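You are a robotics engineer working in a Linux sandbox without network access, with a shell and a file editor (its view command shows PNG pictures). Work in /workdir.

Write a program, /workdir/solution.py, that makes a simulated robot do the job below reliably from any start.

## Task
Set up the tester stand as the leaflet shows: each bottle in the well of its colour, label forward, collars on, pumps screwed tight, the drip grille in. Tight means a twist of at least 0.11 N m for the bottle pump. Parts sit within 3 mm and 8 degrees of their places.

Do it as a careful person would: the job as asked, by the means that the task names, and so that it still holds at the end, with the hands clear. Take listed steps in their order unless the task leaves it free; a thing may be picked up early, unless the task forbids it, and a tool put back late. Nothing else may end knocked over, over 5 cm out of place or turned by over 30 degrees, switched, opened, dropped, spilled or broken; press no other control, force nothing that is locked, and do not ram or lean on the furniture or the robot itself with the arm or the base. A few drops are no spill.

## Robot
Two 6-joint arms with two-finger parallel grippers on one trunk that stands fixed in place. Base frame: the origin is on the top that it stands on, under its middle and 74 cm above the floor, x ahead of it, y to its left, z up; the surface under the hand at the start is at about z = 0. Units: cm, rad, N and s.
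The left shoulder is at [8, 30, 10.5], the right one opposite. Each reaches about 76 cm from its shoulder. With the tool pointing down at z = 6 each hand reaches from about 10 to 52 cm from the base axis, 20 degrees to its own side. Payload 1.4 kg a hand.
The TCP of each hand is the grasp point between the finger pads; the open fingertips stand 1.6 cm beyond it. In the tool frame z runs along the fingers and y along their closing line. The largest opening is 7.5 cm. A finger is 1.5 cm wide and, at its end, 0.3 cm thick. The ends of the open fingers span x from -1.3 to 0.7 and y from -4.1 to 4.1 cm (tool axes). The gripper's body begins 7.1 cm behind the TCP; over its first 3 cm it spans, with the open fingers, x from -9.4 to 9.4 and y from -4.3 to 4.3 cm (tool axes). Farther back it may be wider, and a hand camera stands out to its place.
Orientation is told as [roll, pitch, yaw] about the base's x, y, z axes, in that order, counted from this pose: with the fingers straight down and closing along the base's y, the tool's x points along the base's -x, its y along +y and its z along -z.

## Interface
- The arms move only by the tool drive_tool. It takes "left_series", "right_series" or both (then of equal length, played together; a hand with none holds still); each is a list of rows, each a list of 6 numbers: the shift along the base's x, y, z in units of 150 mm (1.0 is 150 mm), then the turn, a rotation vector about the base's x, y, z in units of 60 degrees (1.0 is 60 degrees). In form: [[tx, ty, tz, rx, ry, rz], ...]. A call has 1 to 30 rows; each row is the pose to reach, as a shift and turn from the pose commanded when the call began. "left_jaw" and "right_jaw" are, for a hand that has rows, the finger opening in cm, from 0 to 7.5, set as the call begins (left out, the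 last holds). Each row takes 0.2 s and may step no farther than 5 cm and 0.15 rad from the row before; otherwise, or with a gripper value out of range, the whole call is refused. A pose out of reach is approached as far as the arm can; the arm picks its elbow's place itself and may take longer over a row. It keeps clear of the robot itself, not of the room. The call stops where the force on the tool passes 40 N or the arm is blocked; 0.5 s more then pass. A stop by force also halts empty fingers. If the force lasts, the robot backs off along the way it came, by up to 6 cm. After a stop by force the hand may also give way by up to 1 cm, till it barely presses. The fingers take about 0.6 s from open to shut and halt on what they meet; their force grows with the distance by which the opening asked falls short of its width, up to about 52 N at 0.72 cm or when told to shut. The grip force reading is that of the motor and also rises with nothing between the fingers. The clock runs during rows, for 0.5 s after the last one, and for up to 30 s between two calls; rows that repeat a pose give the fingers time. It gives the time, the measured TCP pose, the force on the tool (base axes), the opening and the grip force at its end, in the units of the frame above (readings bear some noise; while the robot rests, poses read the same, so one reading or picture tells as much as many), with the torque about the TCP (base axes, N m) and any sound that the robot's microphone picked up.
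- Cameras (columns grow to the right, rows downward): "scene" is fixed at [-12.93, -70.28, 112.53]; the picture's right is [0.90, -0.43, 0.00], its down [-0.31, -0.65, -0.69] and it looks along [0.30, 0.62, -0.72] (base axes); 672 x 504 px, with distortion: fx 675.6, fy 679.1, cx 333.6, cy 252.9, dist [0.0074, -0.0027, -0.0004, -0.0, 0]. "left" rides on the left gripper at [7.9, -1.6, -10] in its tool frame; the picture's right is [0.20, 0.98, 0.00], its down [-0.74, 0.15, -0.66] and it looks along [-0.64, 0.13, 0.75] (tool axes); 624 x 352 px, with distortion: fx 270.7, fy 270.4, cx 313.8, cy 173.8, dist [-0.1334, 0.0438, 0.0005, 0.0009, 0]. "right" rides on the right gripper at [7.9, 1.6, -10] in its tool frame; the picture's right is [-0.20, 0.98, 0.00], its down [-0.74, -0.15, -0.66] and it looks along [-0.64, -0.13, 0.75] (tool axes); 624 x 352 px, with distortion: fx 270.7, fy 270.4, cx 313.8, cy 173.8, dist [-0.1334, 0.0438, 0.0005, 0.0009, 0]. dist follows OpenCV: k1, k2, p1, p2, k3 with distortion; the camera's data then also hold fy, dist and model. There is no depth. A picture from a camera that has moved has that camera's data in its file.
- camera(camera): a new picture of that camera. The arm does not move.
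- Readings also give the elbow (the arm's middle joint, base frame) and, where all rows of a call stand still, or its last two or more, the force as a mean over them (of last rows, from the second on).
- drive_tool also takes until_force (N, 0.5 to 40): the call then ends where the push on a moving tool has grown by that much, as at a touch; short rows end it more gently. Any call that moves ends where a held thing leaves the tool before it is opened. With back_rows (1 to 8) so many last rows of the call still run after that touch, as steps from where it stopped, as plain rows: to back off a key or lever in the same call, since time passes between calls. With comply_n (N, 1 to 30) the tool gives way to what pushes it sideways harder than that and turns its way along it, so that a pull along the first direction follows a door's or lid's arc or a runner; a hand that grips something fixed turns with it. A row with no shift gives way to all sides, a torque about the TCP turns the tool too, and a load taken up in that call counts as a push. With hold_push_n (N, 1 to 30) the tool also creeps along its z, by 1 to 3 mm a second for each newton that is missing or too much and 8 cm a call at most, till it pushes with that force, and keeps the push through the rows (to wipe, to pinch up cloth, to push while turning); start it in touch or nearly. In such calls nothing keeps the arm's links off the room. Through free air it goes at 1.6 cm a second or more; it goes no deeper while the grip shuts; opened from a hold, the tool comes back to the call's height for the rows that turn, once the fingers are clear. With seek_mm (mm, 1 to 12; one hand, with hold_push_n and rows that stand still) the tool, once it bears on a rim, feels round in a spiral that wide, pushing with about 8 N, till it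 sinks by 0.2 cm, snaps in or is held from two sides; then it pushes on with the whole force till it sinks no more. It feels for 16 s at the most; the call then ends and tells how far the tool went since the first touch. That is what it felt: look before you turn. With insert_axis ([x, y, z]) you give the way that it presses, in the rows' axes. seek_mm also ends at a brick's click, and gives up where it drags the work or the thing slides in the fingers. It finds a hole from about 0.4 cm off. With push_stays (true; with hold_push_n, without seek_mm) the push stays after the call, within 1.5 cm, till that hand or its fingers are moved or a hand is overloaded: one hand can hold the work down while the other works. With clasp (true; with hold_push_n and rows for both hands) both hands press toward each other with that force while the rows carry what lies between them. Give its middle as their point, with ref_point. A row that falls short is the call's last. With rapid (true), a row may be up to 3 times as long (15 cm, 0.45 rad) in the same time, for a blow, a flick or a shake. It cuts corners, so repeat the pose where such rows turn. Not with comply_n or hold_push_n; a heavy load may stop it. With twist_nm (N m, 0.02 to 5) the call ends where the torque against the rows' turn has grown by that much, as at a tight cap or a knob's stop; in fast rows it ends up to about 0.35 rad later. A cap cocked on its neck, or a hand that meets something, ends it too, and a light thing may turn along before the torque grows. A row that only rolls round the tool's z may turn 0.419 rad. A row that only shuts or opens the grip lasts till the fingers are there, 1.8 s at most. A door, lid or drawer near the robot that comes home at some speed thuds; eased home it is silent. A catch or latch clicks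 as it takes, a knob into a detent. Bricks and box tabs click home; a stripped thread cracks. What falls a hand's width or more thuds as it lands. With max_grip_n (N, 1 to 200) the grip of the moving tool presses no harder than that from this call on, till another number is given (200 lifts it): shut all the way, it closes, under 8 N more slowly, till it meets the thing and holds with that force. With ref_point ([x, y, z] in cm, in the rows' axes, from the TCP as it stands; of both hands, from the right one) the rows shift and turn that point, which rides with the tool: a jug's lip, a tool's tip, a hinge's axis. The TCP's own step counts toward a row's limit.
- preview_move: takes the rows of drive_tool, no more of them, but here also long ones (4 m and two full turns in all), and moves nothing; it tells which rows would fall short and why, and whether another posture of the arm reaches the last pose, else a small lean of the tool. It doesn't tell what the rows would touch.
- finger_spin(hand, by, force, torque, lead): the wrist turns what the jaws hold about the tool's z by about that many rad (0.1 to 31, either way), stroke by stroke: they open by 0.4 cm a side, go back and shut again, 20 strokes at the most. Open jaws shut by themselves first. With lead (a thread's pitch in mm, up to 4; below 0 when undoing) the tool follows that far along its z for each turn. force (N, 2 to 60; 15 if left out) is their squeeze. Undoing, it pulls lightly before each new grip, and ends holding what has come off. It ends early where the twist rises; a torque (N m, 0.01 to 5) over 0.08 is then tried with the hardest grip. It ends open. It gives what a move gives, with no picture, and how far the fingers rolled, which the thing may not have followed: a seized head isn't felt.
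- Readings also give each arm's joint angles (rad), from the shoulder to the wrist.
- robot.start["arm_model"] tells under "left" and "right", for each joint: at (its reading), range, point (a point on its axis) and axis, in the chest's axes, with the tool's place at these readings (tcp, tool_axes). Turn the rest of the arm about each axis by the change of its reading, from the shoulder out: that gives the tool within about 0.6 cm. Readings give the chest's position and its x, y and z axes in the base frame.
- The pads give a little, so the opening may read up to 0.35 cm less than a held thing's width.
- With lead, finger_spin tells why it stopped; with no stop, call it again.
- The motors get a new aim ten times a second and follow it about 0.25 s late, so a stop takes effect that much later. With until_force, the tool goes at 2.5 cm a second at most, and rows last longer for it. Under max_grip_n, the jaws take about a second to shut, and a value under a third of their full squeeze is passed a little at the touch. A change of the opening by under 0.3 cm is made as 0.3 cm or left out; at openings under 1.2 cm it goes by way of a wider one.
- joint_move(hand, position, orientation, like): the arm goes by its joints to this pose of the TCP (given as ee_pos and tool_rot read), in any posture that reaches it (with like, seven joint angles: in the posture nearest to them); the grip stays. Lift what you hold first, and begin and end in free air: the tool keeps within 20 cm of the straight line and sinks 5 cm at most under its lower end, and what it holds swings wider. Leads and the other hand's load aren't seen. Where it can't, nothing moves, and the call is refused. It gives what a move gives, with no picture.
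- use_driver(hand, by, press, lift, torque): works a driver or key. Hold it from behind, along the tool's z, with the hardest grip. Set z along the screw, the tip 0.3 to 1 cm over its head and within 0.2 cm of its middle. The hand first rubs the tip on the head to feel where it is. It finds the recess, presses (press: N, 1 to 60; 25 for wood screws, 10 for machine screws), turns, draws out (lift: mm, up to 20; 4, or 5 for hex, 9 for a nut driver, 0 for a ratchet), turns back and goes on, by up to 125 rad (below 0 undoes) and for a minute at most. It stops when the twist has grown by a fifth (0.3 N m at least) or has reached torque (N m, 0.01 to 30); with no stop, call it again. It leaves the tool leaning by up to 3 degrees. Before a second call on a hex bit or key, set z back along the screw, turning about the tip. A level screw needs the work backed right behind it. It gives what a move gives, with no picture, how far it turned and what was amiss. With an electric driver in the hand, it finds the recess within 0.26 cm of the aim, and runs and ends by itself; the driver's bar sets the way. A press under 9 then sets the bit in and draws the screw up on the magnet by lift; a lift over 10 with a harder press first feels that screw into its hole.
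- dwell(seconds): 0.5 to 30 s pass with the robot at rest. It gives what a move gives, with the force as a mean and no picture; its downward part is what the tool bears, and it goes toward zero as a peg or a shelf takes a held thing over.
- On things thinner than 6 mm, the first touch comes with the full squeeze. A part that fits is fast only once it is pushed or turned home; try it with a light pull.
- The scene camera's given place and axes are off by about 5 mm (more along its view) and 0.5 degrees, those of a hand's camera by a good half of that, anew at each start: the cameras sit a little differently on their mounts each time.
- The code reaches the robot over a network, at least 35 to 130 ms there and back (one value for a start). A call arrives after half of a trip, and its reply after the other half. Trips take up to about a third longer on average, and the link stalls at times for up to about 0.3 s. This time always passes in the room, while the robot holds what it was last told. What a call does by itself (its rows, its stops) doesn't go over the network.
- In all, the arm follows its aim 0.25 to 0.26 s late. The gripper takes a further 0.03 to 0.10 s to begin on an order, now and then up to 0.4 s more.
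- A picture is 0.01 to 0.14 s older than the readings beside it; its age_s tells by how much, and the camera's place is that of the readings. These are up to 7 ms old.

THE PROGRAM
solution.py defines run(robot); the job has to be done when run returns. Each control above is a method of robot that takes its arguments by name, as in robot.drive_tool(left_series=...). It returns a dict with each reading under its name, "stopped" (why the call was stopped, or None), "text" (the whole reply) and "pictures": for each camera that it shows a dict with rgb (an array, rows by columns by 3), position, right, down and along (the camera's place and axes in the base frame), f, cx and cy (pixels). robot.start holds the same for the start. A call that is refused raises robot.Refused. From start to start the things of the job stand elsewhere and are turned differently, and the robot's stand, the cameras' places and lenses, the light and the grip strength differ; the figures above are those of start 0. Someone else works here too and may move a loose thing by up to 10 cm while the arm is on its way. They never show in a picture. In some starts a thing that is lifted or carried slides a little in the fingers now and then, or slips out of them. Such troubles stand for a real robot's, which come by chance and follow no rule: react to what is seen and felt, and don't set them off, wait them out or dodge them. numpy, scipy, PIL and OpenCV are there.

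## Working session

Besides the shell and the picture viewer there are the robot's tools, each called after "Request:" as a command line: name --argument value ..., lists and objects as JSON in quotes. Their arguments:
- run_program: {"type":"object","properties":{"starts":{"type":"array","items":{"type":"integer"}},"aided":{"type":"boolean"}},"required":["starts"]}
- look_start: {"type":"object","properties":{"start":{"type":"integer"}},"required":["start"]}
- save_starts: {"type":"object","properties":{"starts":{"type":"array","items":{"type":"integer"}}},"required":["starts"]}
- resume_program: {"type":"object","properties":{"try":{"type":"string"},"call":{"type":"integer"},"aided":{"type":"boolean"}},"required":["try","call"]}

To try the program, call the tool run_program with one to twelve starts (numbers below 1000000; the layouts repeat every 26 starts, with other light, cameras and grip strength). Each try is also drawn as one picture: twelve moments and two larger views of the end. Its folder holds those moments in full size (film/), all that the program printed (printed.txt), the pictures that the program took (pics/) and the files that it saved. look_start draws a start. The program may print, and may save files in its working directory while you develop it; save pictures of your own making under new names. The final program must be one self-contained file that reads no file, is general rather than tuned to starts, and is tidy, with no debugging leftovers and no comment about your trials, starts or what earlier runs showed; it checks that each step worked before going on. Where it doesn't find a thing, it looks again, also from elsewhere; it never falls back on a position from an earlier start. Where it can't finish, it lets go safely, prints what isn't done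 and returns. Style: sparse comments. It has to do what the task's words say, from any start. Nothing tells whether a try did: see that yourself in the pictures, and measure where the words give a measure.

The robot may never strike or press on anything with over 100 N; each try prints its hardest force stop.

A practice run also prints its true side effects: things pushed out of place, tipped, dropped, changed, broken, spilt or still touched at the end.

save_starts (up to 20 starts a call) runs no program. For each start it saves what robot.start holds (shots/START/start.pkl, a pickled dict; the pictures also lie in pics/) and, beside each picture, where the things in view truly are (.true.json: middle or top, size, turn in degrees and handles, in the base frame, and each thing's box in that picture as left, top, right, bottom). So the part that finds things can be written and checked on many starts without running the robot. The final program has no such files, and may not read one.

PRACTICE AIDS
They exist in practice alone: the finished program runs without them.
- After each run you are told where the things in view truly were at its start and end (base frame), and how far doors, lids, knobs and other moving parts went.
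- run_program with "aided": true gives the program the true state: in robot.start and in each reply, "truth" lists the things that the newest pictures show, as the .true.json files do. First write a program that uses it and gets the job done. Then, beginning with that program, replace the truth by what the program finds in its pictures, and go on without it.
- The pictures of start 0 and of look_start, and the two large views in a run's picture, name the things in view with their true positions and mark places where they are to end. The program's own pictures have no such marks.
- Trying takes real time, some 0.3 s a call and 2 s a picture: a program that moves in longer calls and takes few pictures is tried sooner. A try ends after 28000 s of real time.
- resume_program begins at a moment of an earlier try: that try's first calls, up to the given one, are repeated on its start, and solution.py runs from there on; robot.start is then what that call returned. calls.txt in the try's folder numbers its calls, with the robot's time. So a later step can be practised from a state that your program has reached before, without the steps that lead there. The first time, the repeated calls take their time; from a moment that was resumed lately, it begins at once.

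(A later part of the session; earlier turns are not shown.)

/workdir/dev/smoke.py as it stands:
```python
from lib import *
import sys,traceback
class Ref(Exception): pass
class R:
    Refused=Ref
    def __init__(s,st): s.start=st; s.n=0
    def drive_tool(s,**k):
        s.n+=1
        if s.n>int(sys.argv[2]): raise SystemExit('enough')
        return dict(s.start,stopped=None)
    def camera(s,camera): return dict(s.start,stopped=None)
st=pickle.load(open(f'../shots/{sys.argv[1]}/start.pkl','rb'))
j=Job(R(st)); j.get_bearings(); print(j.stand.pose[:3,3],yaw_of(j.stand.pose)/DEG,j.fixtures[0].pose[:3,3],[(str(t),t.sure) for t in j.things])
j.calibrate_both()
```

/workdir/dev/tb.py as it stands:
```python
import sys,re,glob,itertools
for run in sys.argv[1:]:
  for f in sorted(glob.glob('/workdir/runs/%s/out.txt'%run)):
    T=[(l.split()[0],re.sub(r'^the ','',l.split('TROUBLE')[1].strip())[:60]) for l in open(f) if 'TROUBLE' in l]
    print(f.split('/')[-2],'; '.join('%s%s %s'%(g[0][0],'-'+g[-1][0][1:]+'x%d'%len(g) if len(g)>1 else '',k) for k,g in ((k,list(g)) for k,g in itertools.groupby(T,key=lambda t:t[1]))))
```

Request:
run_program --starts '[13,39,1001,1027,1053,65]' --aided true

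```text
start 13: the program ran to its end; ended at 909 s after 354 calls; force stops 0; side effects: none; picture: runs/033_start13/film.png
truly, at the start (base frame, cm): blue tester bottle middle [15.1, 18.5, 5.7], turned -103.0 degrees; tester collar middle [12.4, 8.6, 0.5], turned 168.0 degrees; orange tester bottle middle [27.2, -5.0, 5.7], turned 94.0 degrees; tester collar middle [41.2, 7.1, 0.5], turned -138.0 degrees; green tester bottle middle [20.9, -0.3, 5.7], turned 174.0 degrees; tester collar middle [46.4, -5.1, 0.5], turned -24.0 degrees; pink tester bottle middle [34.8, 17.0, 5.7], turned -167.0 degrees; tester collar middle [32.4, -34.7, 0.5], turned 123.0 degrees; drip grille middle [15.3, -23.6, 0.7], turned 133.0 degrees; bottle pump middle [37.7, -39.4, 1.5], turned 65.0 degrees; bottle pump middle [54.4, 1.1, 2.2], turned -139.0 degrees; bottle pump middle [46.9, -30.7, 1.5], turned 25.0 degrees; sealed cotton pads carton middle [29.0, 46.0, 4.5], turned -44.0 degrees; leaflet middle [64.0, 5.3, 13.3], turned -49.0 degrees
truly, at the end (base frame, cm): blue tester bottle middle [15.1, 18.5, 5.7], turned -103.0 degrees; tester collar middle [12.4, 8.6, 0.5], turned 168.0 degrees; orange tester bottle middle [27.2, -5.0, 5.7], turned 94.0 degrees; tester collar middle [41.2, 7.1, 0.5], turned -138.0 degrees; green tester bottle middle [20.9, -0.3, 5.7], turned 174.0 degrees; tester collar middle [46.4, -5.1, 0.5], turned -24.0 degrees; pink tester bottle middle [34.8, 17.0, 5.7], turned -167.0 degrees; drip grille middle [15.3, -23.6, 0.7], turned 133.0 degrees; bottle pump middle [37.7, -39.4, 1.5], turned 65.0 degrees; bottle pump middle [54.4, 1.1, 2.2], turned -139.0 degrees; bottle pump middle [24.5, -17.5, 1.6], turned -142.0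 degrees; bottle pump middle [46.9, -30.7, 1.5], turned 25.0 degrees; sealed cotton pads carton middle [29.0, 46.0, 4.5], turned -44.0 degrees
#354 STATE [(array([ 62.2, -49.8,   4.3]), False, 0, 0)] [] troubles 7 crash 0 t 909 wall 771 cpu 179

start 39: the program ran to its end; ended at 308 s after 135 calls; force stops 0; side effects: none; picture: runs/033_start39/film.png
truly, at the start (base frame, cm): blue tester bottle middle [15.1, 18.5, 5.7], turned -103.0 degrees; tester collar middle [12.4, 8.6, 0.5], turned 168.0 degrees; orange tester bottle middle [27.2, -5.0, 5.7], turned 94.0 degrees; tester collar middle [41.2, 7.1, 0.5], turned -138.0 degrees; green tester bottle middle [20.9, -0.3, 5.7], turned 174.0 degrees; tester collar middle [46.4, -5.1, 0.5], turned -24.0 degrees; pink tester bottle middle [34.8, 17.0, 5.7], turned -167.0 degrees; tester collar middle [32.4, -34.7, 0.5], turned 123.0 degrees; drip grille middle [15.3, -23.6, 0.7], turned 133.0 degrees; bottle pump middle [37.7, -39.4, 1.5], turned 65.0 degrees; bottle pump middle [54.4, 1.1, 2.2], turned -139.0 degrees; bottle pump middle [46.9, -30.7, 1.5], turned 25.0 degrees; sealed cotton pads carton middle [29.0, 46.0, 4.5], turned -44.0 degrees; leaflet middle [64.0, 5.3, 13.3], turned -49.0 degrees
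truly, at the end (base frame, cm): blue tester bottle middle [15.1, 18.5, 5.7], turned -103.0 degrees; tester collar middle [12.4, 8.6, 0.5], turned 168.0 degrees; orange tester bottle middle [27.2, -5.0, 5.7], turned 94.0 degrees; tester collar middle [41.2, 7.1, 0.5], turned -138.0 degrees; green tester bottle middle [20.9, -0.3, 5.7], turned 174.0 degrees; tester collar middle [46.4, -5.1, 0.5], turned -24.0 degrees; pink tester bottle middle [34.8, 17.0, 5.7], turned -167.0 degrees; tester collar middle [32.4, -34.7, 0.5], turned 123.0 degrees; drip grille middle [15.3, -23.6, 0.7], turned 133.0 degrees; bottle pump middle [37.7, -39.4, 1.5], turned 65.0 degrees; bottle pump middle [54.4, 1.1, 2.2], turned -139.0 degrees; bottle pump middle [29.4, -25.3, 1.3], turned -136.0 degrees; bottle pump middle [46.9, -30.7, 1.5], turned 25.0 degrees; sealed cotton pads carton middle [29.0, 46.0, 4.5], turned -44.0 degrees
#135 GOT IT troubles 1 crash 0 t 307 wall 311 cpu 64

start 1001: the program ran to its end; ended at 295 s after 138 calls; force stops 0; side effects: none; picture: runs/033_start1001/film.png
truly, at the start (base frame, cm): blue tester bottle middle [15.1, 18.5, 5.7], turned -103.0 degrees; tester collar middle [12.4, 8.6, 0.5], turned 168.0 degrees; orange tester bottle middle [27.2, -5.0, 5.7], turned 94.0 degrees; tester collar middle [41.2, 7.1, 0.5], turned -138.0 degrees; green tester bottle middle [20.9, -0.3, 5.7], turned 174.0 degrees; tester collar middle [46.4, -5.1, 0.5], turned -24.0 degrees; pink tester bottle middle [34.8, 17.0, 5.7], turned -167.0 degrees; tester collar middle [32.4, -34.7, 0.5], turned 123.0 degrees; drip grille middle [15.3, -23.6, 0.7], turned 133.0 degrees; bottle pump middle [37.7, -39.4, 1.5], turned 65.0 degrees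; bottle pump middle [54.4, 1.1, 2.2], turned -139.0 degrees; bottle pump middle [46.9, -30.7, 1.5], turned 25.0 degrees; sealed cotton pads carton middle [29.0, 46.0, 4.5], turned -44.0 degrees; leaflet middle [64.0, 5.3, 13.3], turned -49.0 degrees
truly, at the end (base frame, cm): blue tester bottle middle [15.1, 18.5, 5.7], turned -103.0 degrees; tester collar middle [12.4, 8.6, 0.5], turned 168.0 degrees; orange tester bottle middle [27.2, -5.0, 5.7], turned 94.0 degrees; tester collar middle [41.2, 7.1, 0.5], turned -138.0 degrees; green tester bottle middle [20.9, -0.3, 5.7], turned 174.0 degrees; tester collar middle [46.4, -5.1, 0.5], turned -24.0 degrees; pink tester bottle middle [34.8, 17.0, 5.7], turned -167.0 degrees; tester collar middle [32.4, -34.7, 0.5], turned 123.0 degrees; drip grille middle [15.3, -23.6, 0.7], turned 133.0 degrees; bottle pump middle [37.7, -39.4, 1.5], turned 65.0 degrees; bottle pump middle [54.4, 1.1, 2.2], turned -139.0 degrees; bottle pump middle [31.0, -23.8, 2.2], turned 41.0 degrees; bottle pump middle [46.9, -30.7, 1.5], turned 25.0 degrees; sealed tint gloves carton middle [9.2, 65.8, 4.5], turned -37.0 degrees; small mirror middle [-15.8, 58.9, 4.7], turned -65.0 degrees; sealed cotton pads carton middle [29.0, 46.0, 4.5], turned -44.0 degrees
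#138 GOT IT troubles 0 crash 0 t 294 wall 294 cpu 56

start 1027: the program ran to its end; ended at 300 s after 118 calls; force stops 0; side effects: none; picture: runs/033_start1027/film.png
truly, at the start (base frame, cm): blue tester bottle middle [15.1, 18.5, 5.7], turned -103.0 degrees; tester collar middle [12.4, 8.6, 0.5], turned 168.0 degrees; orange tester bottle middle [27.2, -5.0, 5.7], turned 94.0 degrees; tester collar middle [41.2, 7.1, 0.5], turned -138.0 degrees; green tester bottle middle [20.9, -0.3, 5.7], turned 174.0 degrees; tester collar middle [46.4, -5.1, 0.5], turned -24.0 degrees; pink tester bottle middle [34.8, 17.0, 5.7], turned -167.0 degrees; tester collar middle [32.4, -34.7, 0.5], turned 123.0 degrees; drip grille middle [15.3, -23.6, 0.7], turned 133.0 degrees; bottle pump middle [37.7, -39.4, 1.5], turned 65.0 degrees; bottle pump middle [54.4, 1.1, 2.2], turned -139.0 degrees; bottle pump middle [46.9, -30.7, 1.5], turned 25.0 degrees; sealed cotton pads carton middle [29.0, 46.0, 4.5], turned -44.0 degrees; leaflet middle [64.0, 5.3, 13.3], turned -49.0 degrees
truly, at the end (base frame, cm): blue tester bottle middle [15.1, 18.5, 5.7], turned -103.0 degrees; tester collar middle [12.4, 8.6, 0.5], turned 168.0 degrees; orange tester bottle middle [27.2, -5.0, 5.7], turned 94.0 degrees; tester collar middle [41.2, 7.1, 0.5], turned -138.0 degrees; green tester bottle middle [20.9, -0.3, 5.7], turned 174.0 degrees; tester collar middle [46.4, -5.1, 0.5], turned -24.0 degrees; pink tester bottle middle [34.8, 17.0, 5.7], turned -167.0 degrees; tester collar middle [32.4, -34.7, 0.5], turned 123.0 degrees; drip grille middle [15.3, -23.6, 0.7], turned 133.0 degrees; bottle pump middle [37.7, -39.4, 1.5], turned 65.0 degrees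; bottle pump middle [54.4, 1.1, 2.2], turned -139.0 degrees; bottle pump middle [22.2, -13.9, 1.3], turned -109.0 degrees; bottle pump middle [46.9, -30.7, 1.5], turned 25.0 degrees; sealed tint gloves carton middle [9.2, 65.8, 4.5], turned -37.0 degrees; leaflet middle [64.0, 5.3, 13.3], turned -49.0 degrees; sealed cotton pads carton middle [29.0, 46.0, 4.5], turned -44.0 degrees
#118 GOT IT troubles 1 crash 0 t 300 wall 300 cpu 66

start 1053: the program ran to its end; ended at 686 s after 275 calls; force stops 0; side effects: none; picture: runs/033_start1053/film.png
truly, at the start (base frame, cm): blue tester bottle middle [15.1, 18.5, 5.7], turned -103.0 degrees; tester collar middle [12.4, 8.6, 0.5], turned 168.0 degrees; orange tester bottle middle [27.2, -5.0, 5.7], turned 94.0 degrees; tester collar middle [41.2, 7.1, 0.5], turned -138.0 degrees; green tester bottle middle [20.9, -0.3, 5.7], turned 174.0 degrees; tester collar middle [46.4, -5.1, 0.5], turned -24.0 degrees; pink tester bottle middle [34.8, 17.0, 5.7], turned -167.0 degrees; tester collar middle [32.4, -34.7, 0.5], turned 123.0 degrees; drip grille middle [15.3, -23.6, 0.7], turned 133.0 degrees; bottle pump middle [37.7, -39.4, 1.5], turned 65.0 degrees; bottle pump middle [54.4, 1.1, 2.2], turned -139.0 degrees; bottle pump middle [46.9, -30.7, 1.5], turned 25.0 degrees; sealed cotton pads carton middle [29.0, 46.0, 4.5], turned -44.0 degrees; leaflet middle [64.0, 5.3, 13.3], turned -49.0 degrees
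truly, at the end (base frame, cm): blue tester bottle middle [15.1, 18.5, 5.7], turned -103.0 degrees; tester collar middle [12.4, 8.6, 0.5], turned 168.0 degrees; orange tester bottle middle [27.2, -5.0, 5.7], turned 94.0 degrees; tester collar middle [41.2, 7.1, 0.5], turned -138.0 degrees; green tester bottle middle [20.9, -0.3, 5.7], turned 174.0 degrees; tester collar middle [46.4, -5.1, 0.5], turned -24.0 degrees; pink tester bottle middle [34.8, 17.0, 5.7], turned -167.0 degrees; tester collar middle [32.4, -34.7, 0.5], turned 123.0 degrees; drip grille middle [15.3, -23.6, 0.7], turned 133.0 degrees; bottle pump middle [37.7, -39.4, 1.5], turned 65.0 degrees; bottle pump middle [54.4, 1.1, 2.2], turned -139.0 degrees; bottle pump middle [36.7, -47.7, 1.6], turned 34.0 degrees; bottle pump middle [46.9, -30.7, 1.5], turned 25.0 degrees; sealed tint gloves carton middle [9.2, 65.8, 4.5], turned -37.0 degrees; sealed cotton pads carton middle [29.0, 46.0, 4.5], turned -44.0 degrees
#275 GOT IT troubles 1 crash 0 t 685 wall 644 cpu 143

start 65: the program ran to its end; ended at 802 s after 323 calls; force stops 0; side effects: none; picture: runs/033_start65/film.png
truly, at the start (base frame, cm): blue tester bottle middle [15.1, 18.5, 5.7], turned -103.0 degrees; tester collar middle [12.4, 8.6, 0.5], turned 168.0 degrees; orange tester bottle middle [27.2, -5.0, 5.7], turned 94.0 degrees; tester collar middle [41.2, 7.1, 0.5], turned -138.0 degrees; green tester bottle middle [20.9, -0.3, 5.7], turned 174.0 degrees; tester collar middle [46.4, -5.1, 0.5], turned -24.0 degrees; pink tester bottle middle [34.8, 17.0, 5.7], turned -167.0 degrees; tester collar middle [32.4, -34.7, 0.5], turned 123.0 degrees; drip grille middle [15.3, -23.6, 0.7], turned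 133.0 degrees; bottle pump middle [37.7, -39.4, 1.5], turned 65.0 degrees; bottle pump middle [54.4, 1.1, 2.2], turned -139.0 degrees; bottle pump middle [46.9, -30.7, 1.5], turned 25.0 degrees; sealed cotton pads carton middle [29.0, 46.0, 4.5], turned -44.0 degrees; leaflet middle [64.0, 5.3, 13.3], turned -49.0 degrees
truly, at the end (base frame, cm): blue tester bottle middle [15.1, 18.5, 5.7], turned -103.0 degrees; tester collar middle [12.4, 8.6, 0.5], turned 168.0 degrees; orange tester bottle middle [27.2, -5.0, 5.7], turned 94.0 degrees; tester collar middle [41.2, 7.1, 0.5], turned -138.0 degrees; green tester bottle middle [20.9, -0.3, 5.7], turned 174.0 degrees; tester collar middle [46.4, -5.1, 0.5], turned -24.0 degrees; pink tester bottle middle [34.8, 17.0, 5.7], turned -167.0 degrees; tester collar middle [32.4, -34.7, 0.5], turned 123.0 degrees; drip grille middle [15.3, -23.6, 0.7], turned 133.0 degrees; bottle pump middle [54.4, 1.1, 2.2], turned -139.0 degrees; bottle pump middle [28.4, -23.0, 1.6], turned 37.0 degrees; bottle pump middle [46.9, -30.7, 1.5], turned 25.0 degrees; leaflet middle [64.0, 5.3, 13.3], turned -49.0 degrees; sealed cotton pads carton middle [29.0, 46.0, 4.5], turned -44.0 degrees
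#323 GOT IT troubles 4 crash 0 t 802 wall 724 cpu 190
```

```bash
cd /workdir/dev; for f in ../runs/033_*/out.txt; do echo == $f; grep "RAKE\|PICK\|TROUBLE\|STATE\|GOT" $f | sed 's/STATE.*\] \[(\[/S [/' | cut -c1-130; done
```

```text
== ../runs/033_start1001/out.txt
#80 RAKE pump [ 67.9 -51.9   3. ] t 173
#85 S [74.9, -49.9, 1.5], -95.0)]
#93 RAKE pump [ 72.  -51.3   1.6] t 206
#99 S [68.5, -53.3, 1.5], -110.0)]
#103 RAKE pump [ 64.8 -54.    1.8] t 233
#108 S [58.6, -50.1, 1.5], -142.0)]
#118 PICK pump right cost 17.8 lean -64 open 4.1 spot [-14. -14.] [ 57. -50.   1.] t 268
#129 S [58.8, -49.9, 5.4], -138.0)]
#138 STATE [] []
#138 GOT IT
== ../runs/033_start1027/out.txt
#55 RAKE pump [ 70.1 -50.7   2.2] t 156
#60 S [74.6, -50.0, 1.5], -97.0)]
#66 RAKE pump [ 71.7 -50.6   1.4] t 182
#71 S [67.7, -53.5, 1.5], -109.0)]
#75 RAKE pump [ 64.5 -53.4   1.9] t 209
#80 S [57.7, -50.9, 1.3], -89.0)]
#94 PICK pump right cost 15.9 lean -64 open 5.4 spot [-11. -12.] [ 55. -52.   2.] t 254
#103 S [57.8, -51.0, 5.1], -91.0)]
#112 STATE [(array([ 62.5, -51.2,   2.6]), np.False_, 0, 0)] []
#118 TROUBLE no pump can be taken 
#118 STATE [] []
#118 GOT IT
== ../runs/033_start1053/out.txt
#134 RAKE pump [ 71.9 -50.5   1.7] t 352
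#139 S [70.8, -51.7, 1.5], -107.0)]
#153 RAKE pump [ 67.7 -52.1   1.7] t 394
#158 S [70.2, -52.8, 1.3], -102.0)]
#172 RAKE pump [ 64. -52.   2.] t 443
#177 S [69.5, -54.5, 1.3], -119.0)]
#191 RAKE pump [ 66.3 -54.1   1.6] t 497
#196 S [67.9, -55.1, 1.3], -132.0)]
#208 RAKE pump [ 65.3 -54.2   1.7] t 541
#213 S [63.1, -56.0, 1.3], -173.0)]
#217 RAKE pump [ 62.4 -54.8   1.6] t 565
#222 S [53.4, -48.3, 1.6], 99.0)]
#244 TROUBLE no pump can be taken 
#244 S [53.4, -48.3, 1.6], 99.0)]
#254 PICK pump right cost 16.4 lean 40 open 4.3 spot [ -8. -15.] [ 54. -50.   2.] t 654
#266 S [53.5, -48.0, 5.2], 114.0)]
#275 STATE [] []
#275 GOT IT
== ../runs/033_start13/out.txt
#134 TROUBLE no pump can be taken 
#134 STATE [] []
#153 TROUBLE no pump can be taken 
#153 S [75.0, -49.7, 1.5], -96.0)]
#153 RAKE pump [ 71.3 -51.3   1.8] t 418
#158 S [71.6, -50.8, 1.5], -102.0)]
#190 TROUBLE no pump can be taken 
#190 STATE [(array([ 66.6, -51.2,   1.1]), np.False_, 0, 0)] []
#220 TROUBLE no pump can be taken 
#220 STATE [(array([ 69.4, -51.7,   1.5]), True, 0, 0)] []
#234 RAKE pump [ 68.5 -51.7   1.4] t 621
#240 S [69.0, -53.5, 1.5], -114.0)]
#264 TROUBLE no pump can be taken 
#264 S [69.0, -53.5, 1.5], -114.0)]
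#264 RAKE pump [ 65.8 -54.    1.7] t 707
#269 S [60.1, -52.3, 1.5], -171.0)]
#291 TROUBLE no pump can be taken 
#291 S [60.1, -52.3, 1.5], -171.0)]
#307 PICK pump right cost 18.7 lean -57 open 4.3 spot [-14. -13.] [ 60. -52.   2.] t 825
#316 TROUBLE the fingers closed to 3.5 cm on the pump 
#316 S [59.2, -51.9, 1.3], -168.0)]
#331 PICK pump right cost 23.5 lean -78 open 4.1 spot [ 27. -22.] [ 58. -52.   2.] t 875
#344 S [59.3, -51.8, 4.3], -170.0)]
#354 STATE [(array([ 62.2, -49.8,   4.3]), False, 0, 0)] []
== ../runs/033_start39/out.txt
#76 RAKE pump [ 71.7 -50.6   1.6] t 178
#81 S [68.9, -53.4, 1.6], -111.0)]
#85 RAKE pump [ 65.2 -53.5   2.1] t 202
#90 S [59.7, -52.1, 1.5], -165.0)]
#113 TROUBLE no pump can be taken 
#113 S [59.7, -52.1, 1.5], -165.0)]
#113 PICK pump right cost 25.1 lean -78 open 4.1 spot [ 26. -17.] [ 58. -52.   2.] t 278
#125 S [59.9, -52.1, 4.9], -164.0)]
#135 STATE [] []
#135 GOT IT
== ../runs/033_start65/out.txt
#89 RAKE pump [ 72.  -49.3   2. ] t 217
#94 S [74.0, -50.3, 1.6], -100.0)]
#100 RAKE pump [ 71.1 -50.    2. ] t 246
#105 S [71.8, -51.0, 1.5], -103.0)]
#117 RAKE pump [ 69.4 -50.6   1.5] t 289
#122 S [69.7, -53.5, 1.3], -114.0)]
#130 RAKE pump [ 67.4 -52.3   1.9] t 321
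#136 S [68.9, -54.3, 1.3], -125.0)]
#140 RAKE pump [ 66.8 -52.5   1.7] t 348
#145 S [64.0, -56.1, 1.5], 174.0)]
#149 RAKE pump [ 64.3 -54.4   1.7] t 369
#154 S [56.6, -52.3, 1.4], 168.0)]
#186 TROUBLE no pump can be taken 
#186 S [56.8, -52.3, 1.6], 177.0)]
#220 TROUBLE no pump can be taken 
#220 S [56.8, -52.3, 1.6], 177.0)]
#235 PICK pump right cost 14.7 lean -90 open 4.1 spot [-10. -16.] [ 56. -52.   2.] t 595
#248 S [56.7, -52.2, 5.1], 176.0)]
#257 STATE [(array([ 62.4, -49.3,   4.3]), np.False_, 0, 0), (array([ 54.1, -67.6,   1.1]), np.False_, 0, 0)] []
#292 TROUBLE no pump can be taken 
#292 STATE [] []
#323 TROUBLE no pump can be taken 
#323 STATE [] []
#323 GOT IT
```

```bash
cd /workdir/dev && ./mk.sh dv.py e7.py && timeout 500 python smoke.py 39 22; wc -l /workdir/solution.py; cat mk.sh; cat e7.py; ls /workdir/runs | tail -8
```

```text
[ 43.607 -16.566   0.   ] -46.932988172651186 [63.964  5.624  0.406] [('blue bottle', np.False_), ('pink bottle', np.False_), ('collar', np.False_), ('collar', np.False_), ('collar', np.False_), ('pump', False), ('grille', np.False_)]
2977 /workdir/solution.py
#!/bin/sh
cd /workdir/dev; cat p[0-9a-c].py > ../solution.py; for f in "$@"; do echo >> ../solution.py; echo >> ../solution.py; cat $f >> ../solution.py; done; python -m py_compile ../solution.py; rm -rf ../__pycache__
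import sys as _sys, io as _io
_run=run
def run(robot):
    out=_sys.stdout; _sys.stdout=buf=_io.StringIO(); t0=_time.time(); c0=_time.process_time(); p=Proxy(robot)
    try: _run(p)
    except Exception: print('CRASH',_tb.format_exc()[-900:])
    _sys.stdout=out; s=buf.getvalue(); open('out.txt','w').write(s)
    print(s.strip().split('\n')[-1][:200],'troubles',s.count('TROUBLE'),'crash',s.count('CRASH'),'t %d wall %d cpu %d'%(p.t,_time.time()-t0,_time.process_time()-c0))
    dump()
032_start1027
032_start13
033_start1001
033_start1027
033_start1053
033_start13
033_start39
033_start65enough
```

Request:
run_program --starts '[13,1053,65,1001,21,25,9,1027]' --aided true

```text
start 13: the program ran to its end; ended at 2401 s after 1277 calls; force stops 0; side effects: none; picture: runs/034_start13/film.png
truly, at the start (base frame, cm): blue tester bottle middle [15.1, 18.5, 5.7], turned -103.0 degrees; tester collar middle [12.4, 8.6, 0.5], turned 168.0 degrees; orange tester bottle middle [27.2, -5.0, 5.7], turned 94.0 degrees; tester collar middle [41.2, 7.1, 0.5], turned -138.0 degrees; green tester bottle middle [20.9, -0.3, 5.7], turned 174.0 degrees; tester collar middle [46.4, -5.1, 0.5], turned -24.0 degrees; pink tester bottle middle [34.8, 17.0, 5.7], turned -167.0 degrees; tester collar middle [32.4, -34.7, 0.5], turned 123.0 degrees; drip grille middle [15.3, -23.6, 0.7], turned 133.0 degrees; bottle pump middle [37.7, -39.4, 1.5], turned 65.0 degrees; bottle pump middle [54.4, 1.1, 2.2], turned -139.0 degrees; bottle pump middle [46.9, -30.7, 1.5], turned 25.0 degrees; sealed cotton pads carton middle [29.0, 46.0, 4.5], turned -44.0 degrees; leaflet middle [64.0, 5.3, 13.3], turned -49.0 degrees
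truly, at the end (base frame, cm): blue tester bottle middle [36.2, -5.8, 6.5], turned -47.0 degrees; tester collar middle [47.8, -17.4, 10.3], turned -28.0 degrees; orange tester bottle middle [42.0, -11.6, 6.5], turned -47.0 degrees; tester collar middle [42.0, -11.6, 10.3], turned -141.0 degrees; green tester bottle middle [47.8, -17.4, 6.5], turned -47.0 degrees; tester collar middle [53.7, -23.2, 10.3], turned -12.0 degrees; pink tester bottle middle [53.6, -23.2, 6.5], turned -46.0 degrees; tester collar middle [36.2, -5.9, 10.3], turned 121.0 degrees; drip grille middle [40.5, -19.0, 3.3], turned -45.0 degrees; bottle pump middle [53.5, -22.5, 9.3], turned -171.0 degrees; bottle pump middle [36.9, -6.1, 9.3], turned 66.0 degrees; bottle pump middle [41.5, -11.0, 9.3], turned -140.0 degrees; bottle pump middle [47.5, -16.7, 9.3], turned -157.0 degrees; sealed cotton pads carton middle [29.0, 46.0, 4.5], turned -44.0 degrees
The tester stand is set up. troubles 24 crash 0 t 2400 wall 2307 cpu 391

start 1053: the program ran to its end; ended at 2027 s after 1059 calls; force stops 0; side effects: none; picture: runs/034_start1053/film.png
truly, at the start (base frame, cm): blue tester bottle middle [15.1, 18.5, 5.7], turned -103.0 degrees; tester collar middle [12.4, 8.6, 0.5], turned 168.0 degrees; orange tester bottle middle [27.2, -5.0, 5.7], turned 94.0 degrees; tester collar middle [41.2, 7.1, 0.5], turned -138.0 degrees; green tester bottle middle [20.9, -0.3, 5.7], turned 174.0 degrees; tester collar middle [46.4, -5.1, 0.5], turned -24.0 degrees; pink tester bottle middle [34.8, 17.0, 5.7], turned -167.0 degrees; tester collar middle [32.4, -34.7, 0.5], turned 123.0 degrees; drip grille middle [15.3, -23.6, 0.7], turned 133.0 degrees; bottle pump middle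 [37.7, -39.4, 1.5], turned 65.0 degrees; bottle pump middle [54.4, 1.1, 2.2], turned -139.0 degrees; bottle pump middle [46.9, -30.7, 1.5], turned 25.0 degrees; sealed cotton pads carton middle [29.0, 46.0, 4.5], turned -44.0 degrees; leaflet middle [64.0, 5.3, 13.3], turned -49.0 degrees
truly, at the end (base frame, cm): blue tester bottle middle [36.2, -5.8, 6.5], turned -47.0 degrees; tester collar middle [36.1, -5.8, 10.3], turned 103.0 degrees; orange tester bottle middle [42.0, -11.6, 6.5], turned -47.0 degrees; tester collar middle [42.0, -11.5, 10.3], turned -142.0 degrees; green tester bottle middle [47.8, -17.4, 6.5], turned -47.0 degrees; tester collar middle [53.6, -23.2, 10.3], turned -13.0 degrees; pink tester bottle middle [53.6, -23.2, 6.5], turned -47.0 degrees; tester collar middle [47.9, -17.4, 10.3], turned 164.0 degrees; drip grille middle [40.5, -18.9, 3.3], turned -45.0 degrees; bottle pump middle [36.5, -5.1, 9.3], turned 158.0 degrees; bottle pump middle [47.5, -16.8, 9.3], turned -155.0 degrees; bottle pump middle [41.7, -10.9, 9.3], turned -153.0 degrees; bottle pump middle [53.5, -22.5, 9.3], turned -168.0 degrees; sealed cotton pads carton middle [29.0, 46.0, 4.5], turned -44.0 degrees
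The tester stand is set up. troubles 20 crash 0 t 2026 wall 1969 cpu 346

start 65: the program ran to its end; ended at 1700 s after 942 calls; force stops 0; side effects: none; picture: runs/034_start65/film.png
truly, at the start (base frame, cm): blue tester bottle middle [15.1, 18.5, 5.7], turned -103.0 degrees; tester collar middle [12.4, 8.6, 0.5], turned 168.0 degrees; orange tester bottle middle [27.2, -5.0, 5.7], turned 94.0 degrees; tester collar middle [41.2, 7.1, 0.5], turned -138.0 degrees; green tester bottle middle [20.9, -0.3, 5.7], turned 174.0 degrees; tester collar middle [46.4, -5.1, 0.5], turned -24.0 degrees; pink tester bottle middle [34.8, 17.0, 5.7], turned -167.0 degrees; tester collar middle [32.4, -34.7, 0.5], turned 123.0 degrees; drip grille middle [15.3, -23.6, 0.7], turned 133.0 degrees; bottle pump middle [37.7, -39.4, 1.5], turned 65.0 degrees; bottle pump middle [54.4, 1.1, 2.2], turned -139.0 degrees; bottle pump middle [46.9, -30.7, 1.5], turned 25.0 degrees; sealed cotton pads carton middle [29.0, 46.0, 4.5], turned -44.0 degrees; leaflet middle [64.0, 5.3, 13.3], turned -49.0 degrees
truly, at the end (base frame, cm): blue tester bottle middle [36.2, -5.8, 6.5], turned -45.0 degrees; tester collar middle [47.8, -17.4, 10.3], turned -30.0 degrees; orange tester bottle middle [42.0, -11.6, 6.5], turned -47.0 degrees; tester collar middle [42.0, -11.5, 10.3], turned -136.0 degrees; green tester bottle middle [47.8, -17.4, 6.5], turned -47.0 degrees; tester collar middle [53.6, -23.3, 10.3], turned -14.0 degrees; pink tester bottle middle [53.6, -23.2, 6.5], turned -46.0 degrees; tester collar middle [36.3, -5.9, 10.3], turned -156.0 degrees; drip grille middle [40.4, -19.0, 3.3], turned -45.0 degrees; bottle pump middle [36.5, -5.2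, 9.3], turned 158.0 degrees; bottle pump middle [47.5, -16.7, 9.3], turned -155.0 degrees; bottle pump middle [53.5, -22.5, 9.3], turned -173.0 degrees; bottle pump middle [41.9, -10.9, 9.3], turned -171.0 degrees; sealed cotton pads carton middle [29.0, 46.0, 4.5], turned -44.0 degrees
The tester stand is set up. troubles 10 crash 0 t 1700 wall 1807 cpu 278

start 1001: the program ran to its end; ended at 1821 s after 1059 calls; force stops 0; side effects: none; picture: runs/034_start1001/film.png
truly, at the start (base frame, cm): blue tester bottle middle [15.1, 18.5, 5.7], turned -103.0 degrees; tester collar middle [12.4, 8.6, 0.5], turned 168.0 degrees; orange tester bottle middle [27.2, -5.0, 5.7], turned 94.0 degrees; tester collar middle [41.2, 7.1, 0.5], turned -138.0 degrees; green tester bottle middle [20.9, -0.3, 5.7], turned 174.0 degrees; tester collar middle [46.4, -5.1, 0.5], turned -24.0 degrees; pink tester bottle middle [34.8, 17.0, 5.7], turned -167.0 degrees; tester collar middle [32.4, -34.7, 0.5], turned 123.0 degrees; drip grille middle [15.3, -23.6, 0.7], turned 133.0 degrees; bottle pump middle [37.7, -39.4, 1.5], turned 65.0 degrees; bottle pump middle [54.4, 1.1, 2.2], turned -139.0 degrees; bottle pump middle [46.9, -30.7, 1.5], turned 25.0 degrees; sealed cotton pads carton middle [29.0, 46.0, 4.5], turned -44.0 degrees; leaflet middle [64.0, 5.3, 13.3], turned -49.0 degrees
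truly, at the end (base frame, cm): blue tester bottle middle [36.2, -5.8, 6.5], turned -45.0 degrees; tester collar middle [36.2, -5.8, 10.3], turned 133.0 degrees; orange tester bottle middle [42.0, -11.6, 6.5], turned -47.0 degrees; tester collar middle [42.0, -11.6, 10.3], turned -140.0 degrees; green tester bottle middle [47.8, -17.4, 6.5], turned -47.0 degrees; tester collar middle [53.5, -23.2, 10.3], turned -12.0 degrees; pink tester bottle middle [53.6, -23.2, 6.5], turned -47.0 degrees; tester collar middle [47.8, -17.3, 10.3], turned 168.0 degrees; drip grille middle [40.4, -18.9, 3.3], turned -45.0 degrees; bottle pump middle [36.5, -5.2, 9.3], turned 154.0 degrees; bottle pump middle [42.4, -12.2, 9.3], turned 35.0 degrees; bottle pump middle [48.5, -17.7, 9.3], turned 65.0 degrees; bottle pump middle [52.9, -23.5, 9.3], turned -66.0 degrees; sealed tint gloves carton middle [9.2, 65.8, 4.5], turned -37.0 degrees; small mirror middle [-15.8, 58.9, 4.7], turned -65.0 degrees; sealed cotton pads carton middle [29.0, 46.0, 4.5], turned -44.0 degrees
The tester stand is set up. troubles 13 crash 0 t 1821 wall 1953 cpu 304

start 21: the program ran to its end; ended at 1222 s after 724 calls; force stops 0; side effects: none; picture: runs/034_start21/film.png
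truly, at the start (base frame, cm): blue tester bottle middle [34.0, 19.4, 5.7], turned -35.0 degrees; tester collar middle [25.5, -25.9, 0.5], turned -37.0 degrees; orange tester bottle middle [45.9, -6.5, 5.7], turned -145.0 degrees; tester collar middle [47.5, 15.0, 0.5], turned -114.0 degrees; green tester bottle middle [46.4, 2.8, 5.7], turned -132.0 degrees; tester collar middle [8.6, -9.9, 0.5], turned 86.0 degrees; pink tester bottle middle [43.5, 22.3, 5.7], turned -161.0 degrees; tester collar middle [40.9, -29.0, 0.5], turned -64.0 degrees; drip grille middle [24.5, 28.5, 0.7], turned -93.0 degrees; bottle pump middle [42.8, 2.8, 2.3], turned -22.0 degrees; bottle pump middle [48.2, -34.0, 1.5], turned -39.0 degrees; bottle pump middle [26.1, -27.2, 4.0], turned -171.0 degrees; bottle pump middle [20.9, -20.8, 1.5], turned -149.0 degrees; leaflet middle [64.0, -11.6, 13.3], turned -87.0 degrees; sealed cotton pads carton middle [68.0, 47.0, 4.5], turned -89.0 degrees
truly, at the end (base frame, cm): blue tester bottle middle [36.5, 5.3, 6.5], turned -91.0 degrees; tester collar middle [36.5, -2.9, 10.3], turned -35.0 degrees; orange tester bottle middle [36.5, -2.9, 6.5], turned -92.0 degrees; tester collar middle [36.4, 5.2, 10.3], turned -159.0 degrees; green tester bottle middle [36.5, -11.1, 6.5], turned -92.0 degrees; tester collar middle [36.5, -11.1, 10.3], turned 22.0 degrees; pink tester bottle middle [36.5, -19.3, 6.5], turned -92.0 degrees; tester collar middle [36.5, -19.3, 10.3], turned -81.0 degrees; drip grille middle [30.2, -7.0, 3.3], turned -90.0 degrees; bottle pump middle [36.9, -10.5, 9.3], turned 150.0 degrees; bottle pump middle [36.9, -18.7, 9.3], turned 147.0 degrees; bottle pump middle [36.4, 6.0, 9.3], turned -174.0 degrees; bottle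 pump middle [36.8, -2.2, 9.3], turned 155.0 degrees
The tester stand is set up. troubles 3 crash 0 t 1221 wall 1254 cpu 116

start 25: the program ran to its end; ended at 1245 s after 732 calls; force stops 0; side effects: none; picture: runs/034_start25/film.png
truly, at the start (base frame, cm): blue tester bottle middle [38.1, 55.3, 5.7], turned -176.0 degrees; tester collar middle [21.1, 26.1, 0.5], turned 59.0 degrees; orange tester bottle middle [54.9, 50.4, 5.7], turned 167.0 degrees; tester collar middle [47.3, 36.2, 0.5], turned 162.0 degrees; green tester bottle middle [37.2, 62.3, 5.7], turned 148.0 degrees; tester collar middle [18.5, -5.0, 0.5], turned -103.0 degrees; pink tester bottle middle [48.1, 18.1, 5.7], turned 157.0 degrees; tester collar middle [20.8, 16.6, 0.5], turned -60.0 degrees; drip grille middle [11.6, 54.5, 0.7], turned 66.0 degrees; bottle pump middle [38.7, -1.4, 2.2], turned 31.0 degrees; bottle pump middle [21.9, 14.7, 1.5], turned 18.0 degrees; bottle pump middle [24.3, 7.8, 1.5], turned 38.0 degrees; bottle pump middle [27.1, -22.6, 1.5], turned -147.0 degrees; leaflet middle [63.9, 17.8, 13.3], turned -93.0 degrees
truly, at the end (base frame, cm): blue tester bottle middle [36.5, 35.3, 6.5], turned -92.0 degrees; tester collar middle [36.6, 10.7, 10.3], turned 56.0 degrees; orange tester bottle middle [36.5, 27.1, 6.5], turned -92.0 degrees; tester collar middle [36.6, 19.0, 10.3], turned -168.0 degrees; green tester bottle middle [36.5, 18.9, 6.5], turned -92.0 degrees; tester collar middle [36.5, 27.1, 10.3], turned -30.0 degrees; pink tester bottle middle [36.5, 10.7, 6.5], turned -92.0 degrees; tester collar middle [36.5, 35.2, 10.3], turned 16.0 degrees; drip grille middle [30.2, 23.0, 3.3], turned 90.0 degrees; bottle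 pump middle [37.0, 27.6, 9.3], turned 133.0 degrees; bottle pump middle [36.4, 36.0, 9.3], turned -173.0 degrees; bottle pump middle [36.5, 19.6, 9.3], turned 177.0 degrees; bottle pump middle [37.0, 11.2, 9.3], turned 141.0 degrees; detangler middle [17.5, -70.5, 4.0], turned -80.0 degrees; gift tray middle [31.5, -75.0, 1.8], turned -90.0 degrees; bath foam middle [9.5, -75.5, 4.0], turned -85.0 degrees
The tester stand is set up. troubles 4 crash 0 t 1245 wall 1301 cpu 182

start 9: the program ran to its end; ended at 1303 s after 830 calls; force stops 0; side effects: none; picture: runs/034_start9/film.png
truly, at the start (base frame, cm): blue tester bottle middle [33.7, 31.7, 5.7], turned -121.0 degrees; tester collar middle [48.5, -11.7, 0.5], turned -79.0 degrees; orange tester bottle middle [46.2, 11.2, 5.7], turned -59.0 degrees; tester collar middle [45.2, -1.2, 0.5], turned -32.0 degrees; green tester bottle middle [32.2, 11.3, 5.7], turned 102.0 degrees; tester collar middle [38.4, -35.5, 0.5], turned 78.0 degrees; pink tester bottle middle [42.1, -9.4, 5.7], turned -98.0 degrees; tester collar middle [18.3, -35.8, 0.5], turned -6.0 degrees; drip grille middle [18.3, 10.6, 0.7], turned 68.0 degrees; bottle pump middle [21.3, -24.1, 1.5], turned 149.0 degrees; bottle pump middle [23.2, -35.4, 1.5], turned -142.0 degrees; bottle pump middle [47.2, -47.3, 1.5], turned -63.0 degrees; bottle pump middle [32.0, -39.2, 1.9], turned -63.0 degrees; leaflet middle [63.7, -26.1, 13.3], turned -90.0 degrees; sealed cotton pads carton middle [68.0, 37.0, 4.5], turned -89.0 degrees
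truly, at the end (base frame, cm): blue tester bottle middle [36.5, -4.7, 6.5], turned -92.0 degrees; tester collar middle [36.5, -12.9, 10.3], turned -82.0 degrees; orange tester bottle middle [36.5, -12.9, 6.5], turned -92.0 degrees; tester collar middle [36.6, -4.7, 10.3], turned 41.0 degrees; green tester bottle middle [36.5, -21.1, 6.5], turned -92.0 degrees; tester collar middle [36.5, -29.3, 10.3], turned -176.0 degrees; pink tester bottle middle [36.5, -29.3, 6.5], turned -92.0 degrees; tester collar middle [36.5, -21.2, 10.3], turned -17.0 degrees; drip grille middle [30.2, -17.0, 3.3], turned 90.0 degrees; bottle pump middle [36.6, -4.0, 9.3], turned 169.0 degrees; bottle pump middle [36.4, -28.6, 9.3], turned -170.0 degrees; bottle pump middle [37.1, -20.6, 9.3], turned 128.0 degrees; bottle pump middle [36.7, -12.2, 9.3], turned 164.0 degrees
The tester stand is set up. troubles 5 crash 0 t 1303 wall 1324 cpu 118

start 1027: the program ran to its end; ended at 1771 s after 953 calls; force stops 0; side effects: none; picture: runs/034_start1027/film.png
truly, at the start (base frame, cm): blue tester bottle middle [15.1, 18.5, 5.7], turned -103.0 degrees; tester collar middle [12.4, 8.6, 0.5], turned 168.0 degrees; orange tester bottle middle [27.2, -5.0, 5.7], turned 94.0 degrees; tester collar middle [41.2, 7.1, 0.5], turned -138.0 degrees; green tester bottle middle [20.9, -0.3, 5.7], turned 174.0 degrees; tester collar middle [46.4, -5.1, 0.5], turned -24.0 degrees; pink tester bottle middle [34.8, 17.0, 5.7], turned -167.0 degrees; tester collar middle [32.4, -34.7, 0.5], turned 123.0 degrees; drip grille middle [15.3, -23.6, 0.7], turned 133.0 degrees; bottle pump middle [37.7, -39.4, 1.5], turned 65.0 degrees; bottle pump middle [54.4, 1.1, 2.2],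 turned -139.0 degrees; bottle pump middle [46.9, -30.7, 1.5], turned 25.0 degrees; sealed cotton pads carton middle [29.0, 46.0, 4.5], turned -44.0 degrees; leaflet middle [64.0, 5.3, 13.3], turned -49.0 degrees
truly, at the end (base frame, cm): blue tester bottle middle [36.2, -5.8, 6.5], turned -46.0 degrees; tester collar middle [36.2, -5.7, 10.3], turned 94.0 degrees; orange tester bottle middle [42.0, -11.6, 6.5], turned -47.0 degrees; tester collar middle [42.0, -11.6, 10.3], turned -140.0 degrees; green tester bottle middle [47.8, -17.4, 6.5], turned -47.0 degrees; tester collar middle [53.6, -23.2, 10.3], turned -10.0 degrees; pink tester bottle middle [53.6, -23.2, 6.5], turned -47.0 degrees; tester collar middle [47.9, -17.3, 10.3], turned 168.0 degrees; drip grille middle [40.5, -19.0, 3.3], turned -45.0 degrees; bottle pump middle [36.5, -5.1, 9.3], turned 157.0 degrees; bottle pump middle [47.5, -16.7, 9.3], turned -156.0 degrees; bottle pump middle [41.8, -10.9, 9.3], turned -160.0 degrees; bottle pump middle [53.5, -22.5, 9.3], turned -169.0 degrees; sealed cotton pads carton middle [29.0, 46.0, 4.5], turned -44.0 degrees
The tester stand is set up. troubles 7 crash 0 t 1771 wall 1752 cpu 247
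```

View /workdir/runs/034_start13/film.png

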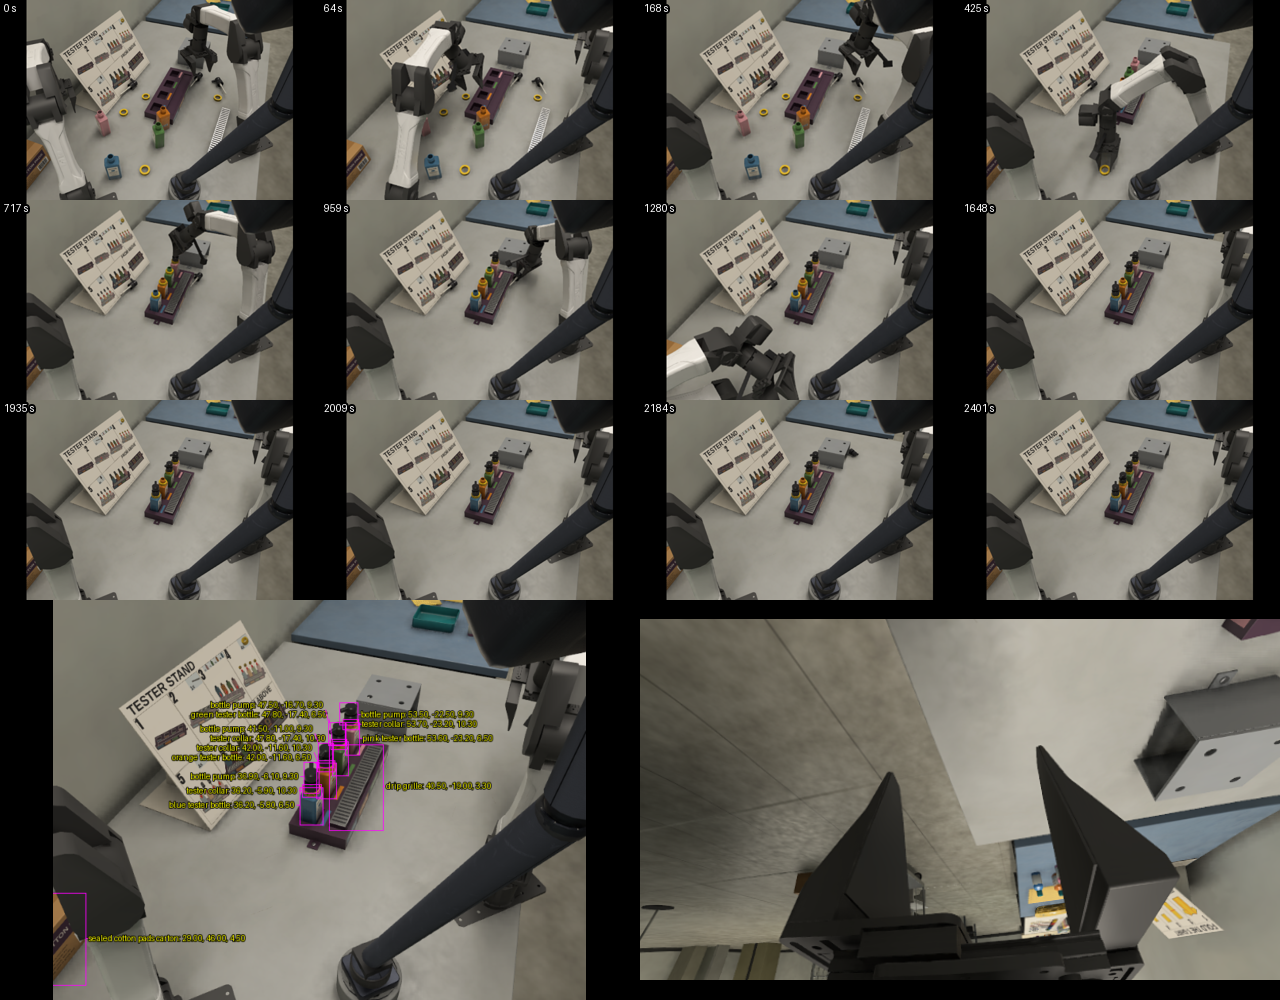

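```bash
cd /workdir/dev; python tb.py '034_*' | cut -c1-220 | head -120
```

```text
034_start1001 #164 blue bottle is not seen where it was; #178 green bottle has slid in the fingers; #328 blue bottle has slid in the fingers; #329 left arm was stopped: stopped in row 3 (left hand): the held; #564 right 
034_start1027 #99 grille is not in its seat; #218 pink bottle is not seen where it was; #473 pump has slid in the fingers; #584 pump can't be taken as planned; #636-705x3 no pump can be taken
034_start1053 #114 right arm was stopped: stopped in row 4 (right hand): the he; #186 orange bottle is not in its seat; #500-502x2 pump is not seen where it was; #510 fingers closed to 0.0 cm on the pump; #687 pump is no
034_start13 #407 pump lies otherwise than it seemed; #512-514x2 pump is not seen where it was; #524 fingers closed to 0.0 cm on the pump; #576-709x2 no pump can be taken; #711 pump is not seen where it was; #722 fingers 
034_start21 #92 orange bottle is not seen where it was; #172 orange bottle lies otherwise than it seemed; #181 orange bottle has slid in the fingers
034_start25 #328 right hand doesn't get to the pump; #418 pump is not seen where it was; #418 no pump can be taken; #649 pump has slid in the fingers
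034_start65 #135 left arm finds no free way; #198 orange bottle can't be taken as planned; #304-306x2 no bottle can be taken; #308 blue bottle is not seen where it was; #681-807x2 pump can't be taken as planned; #822 no 
034_start9 #115 blue bottle has slid in the fingers; #198 right arm was stopped: stopped in row 7 (right hand): the he; #390 no collar can be taken; #509-714x2 pump is not seen where it was
```

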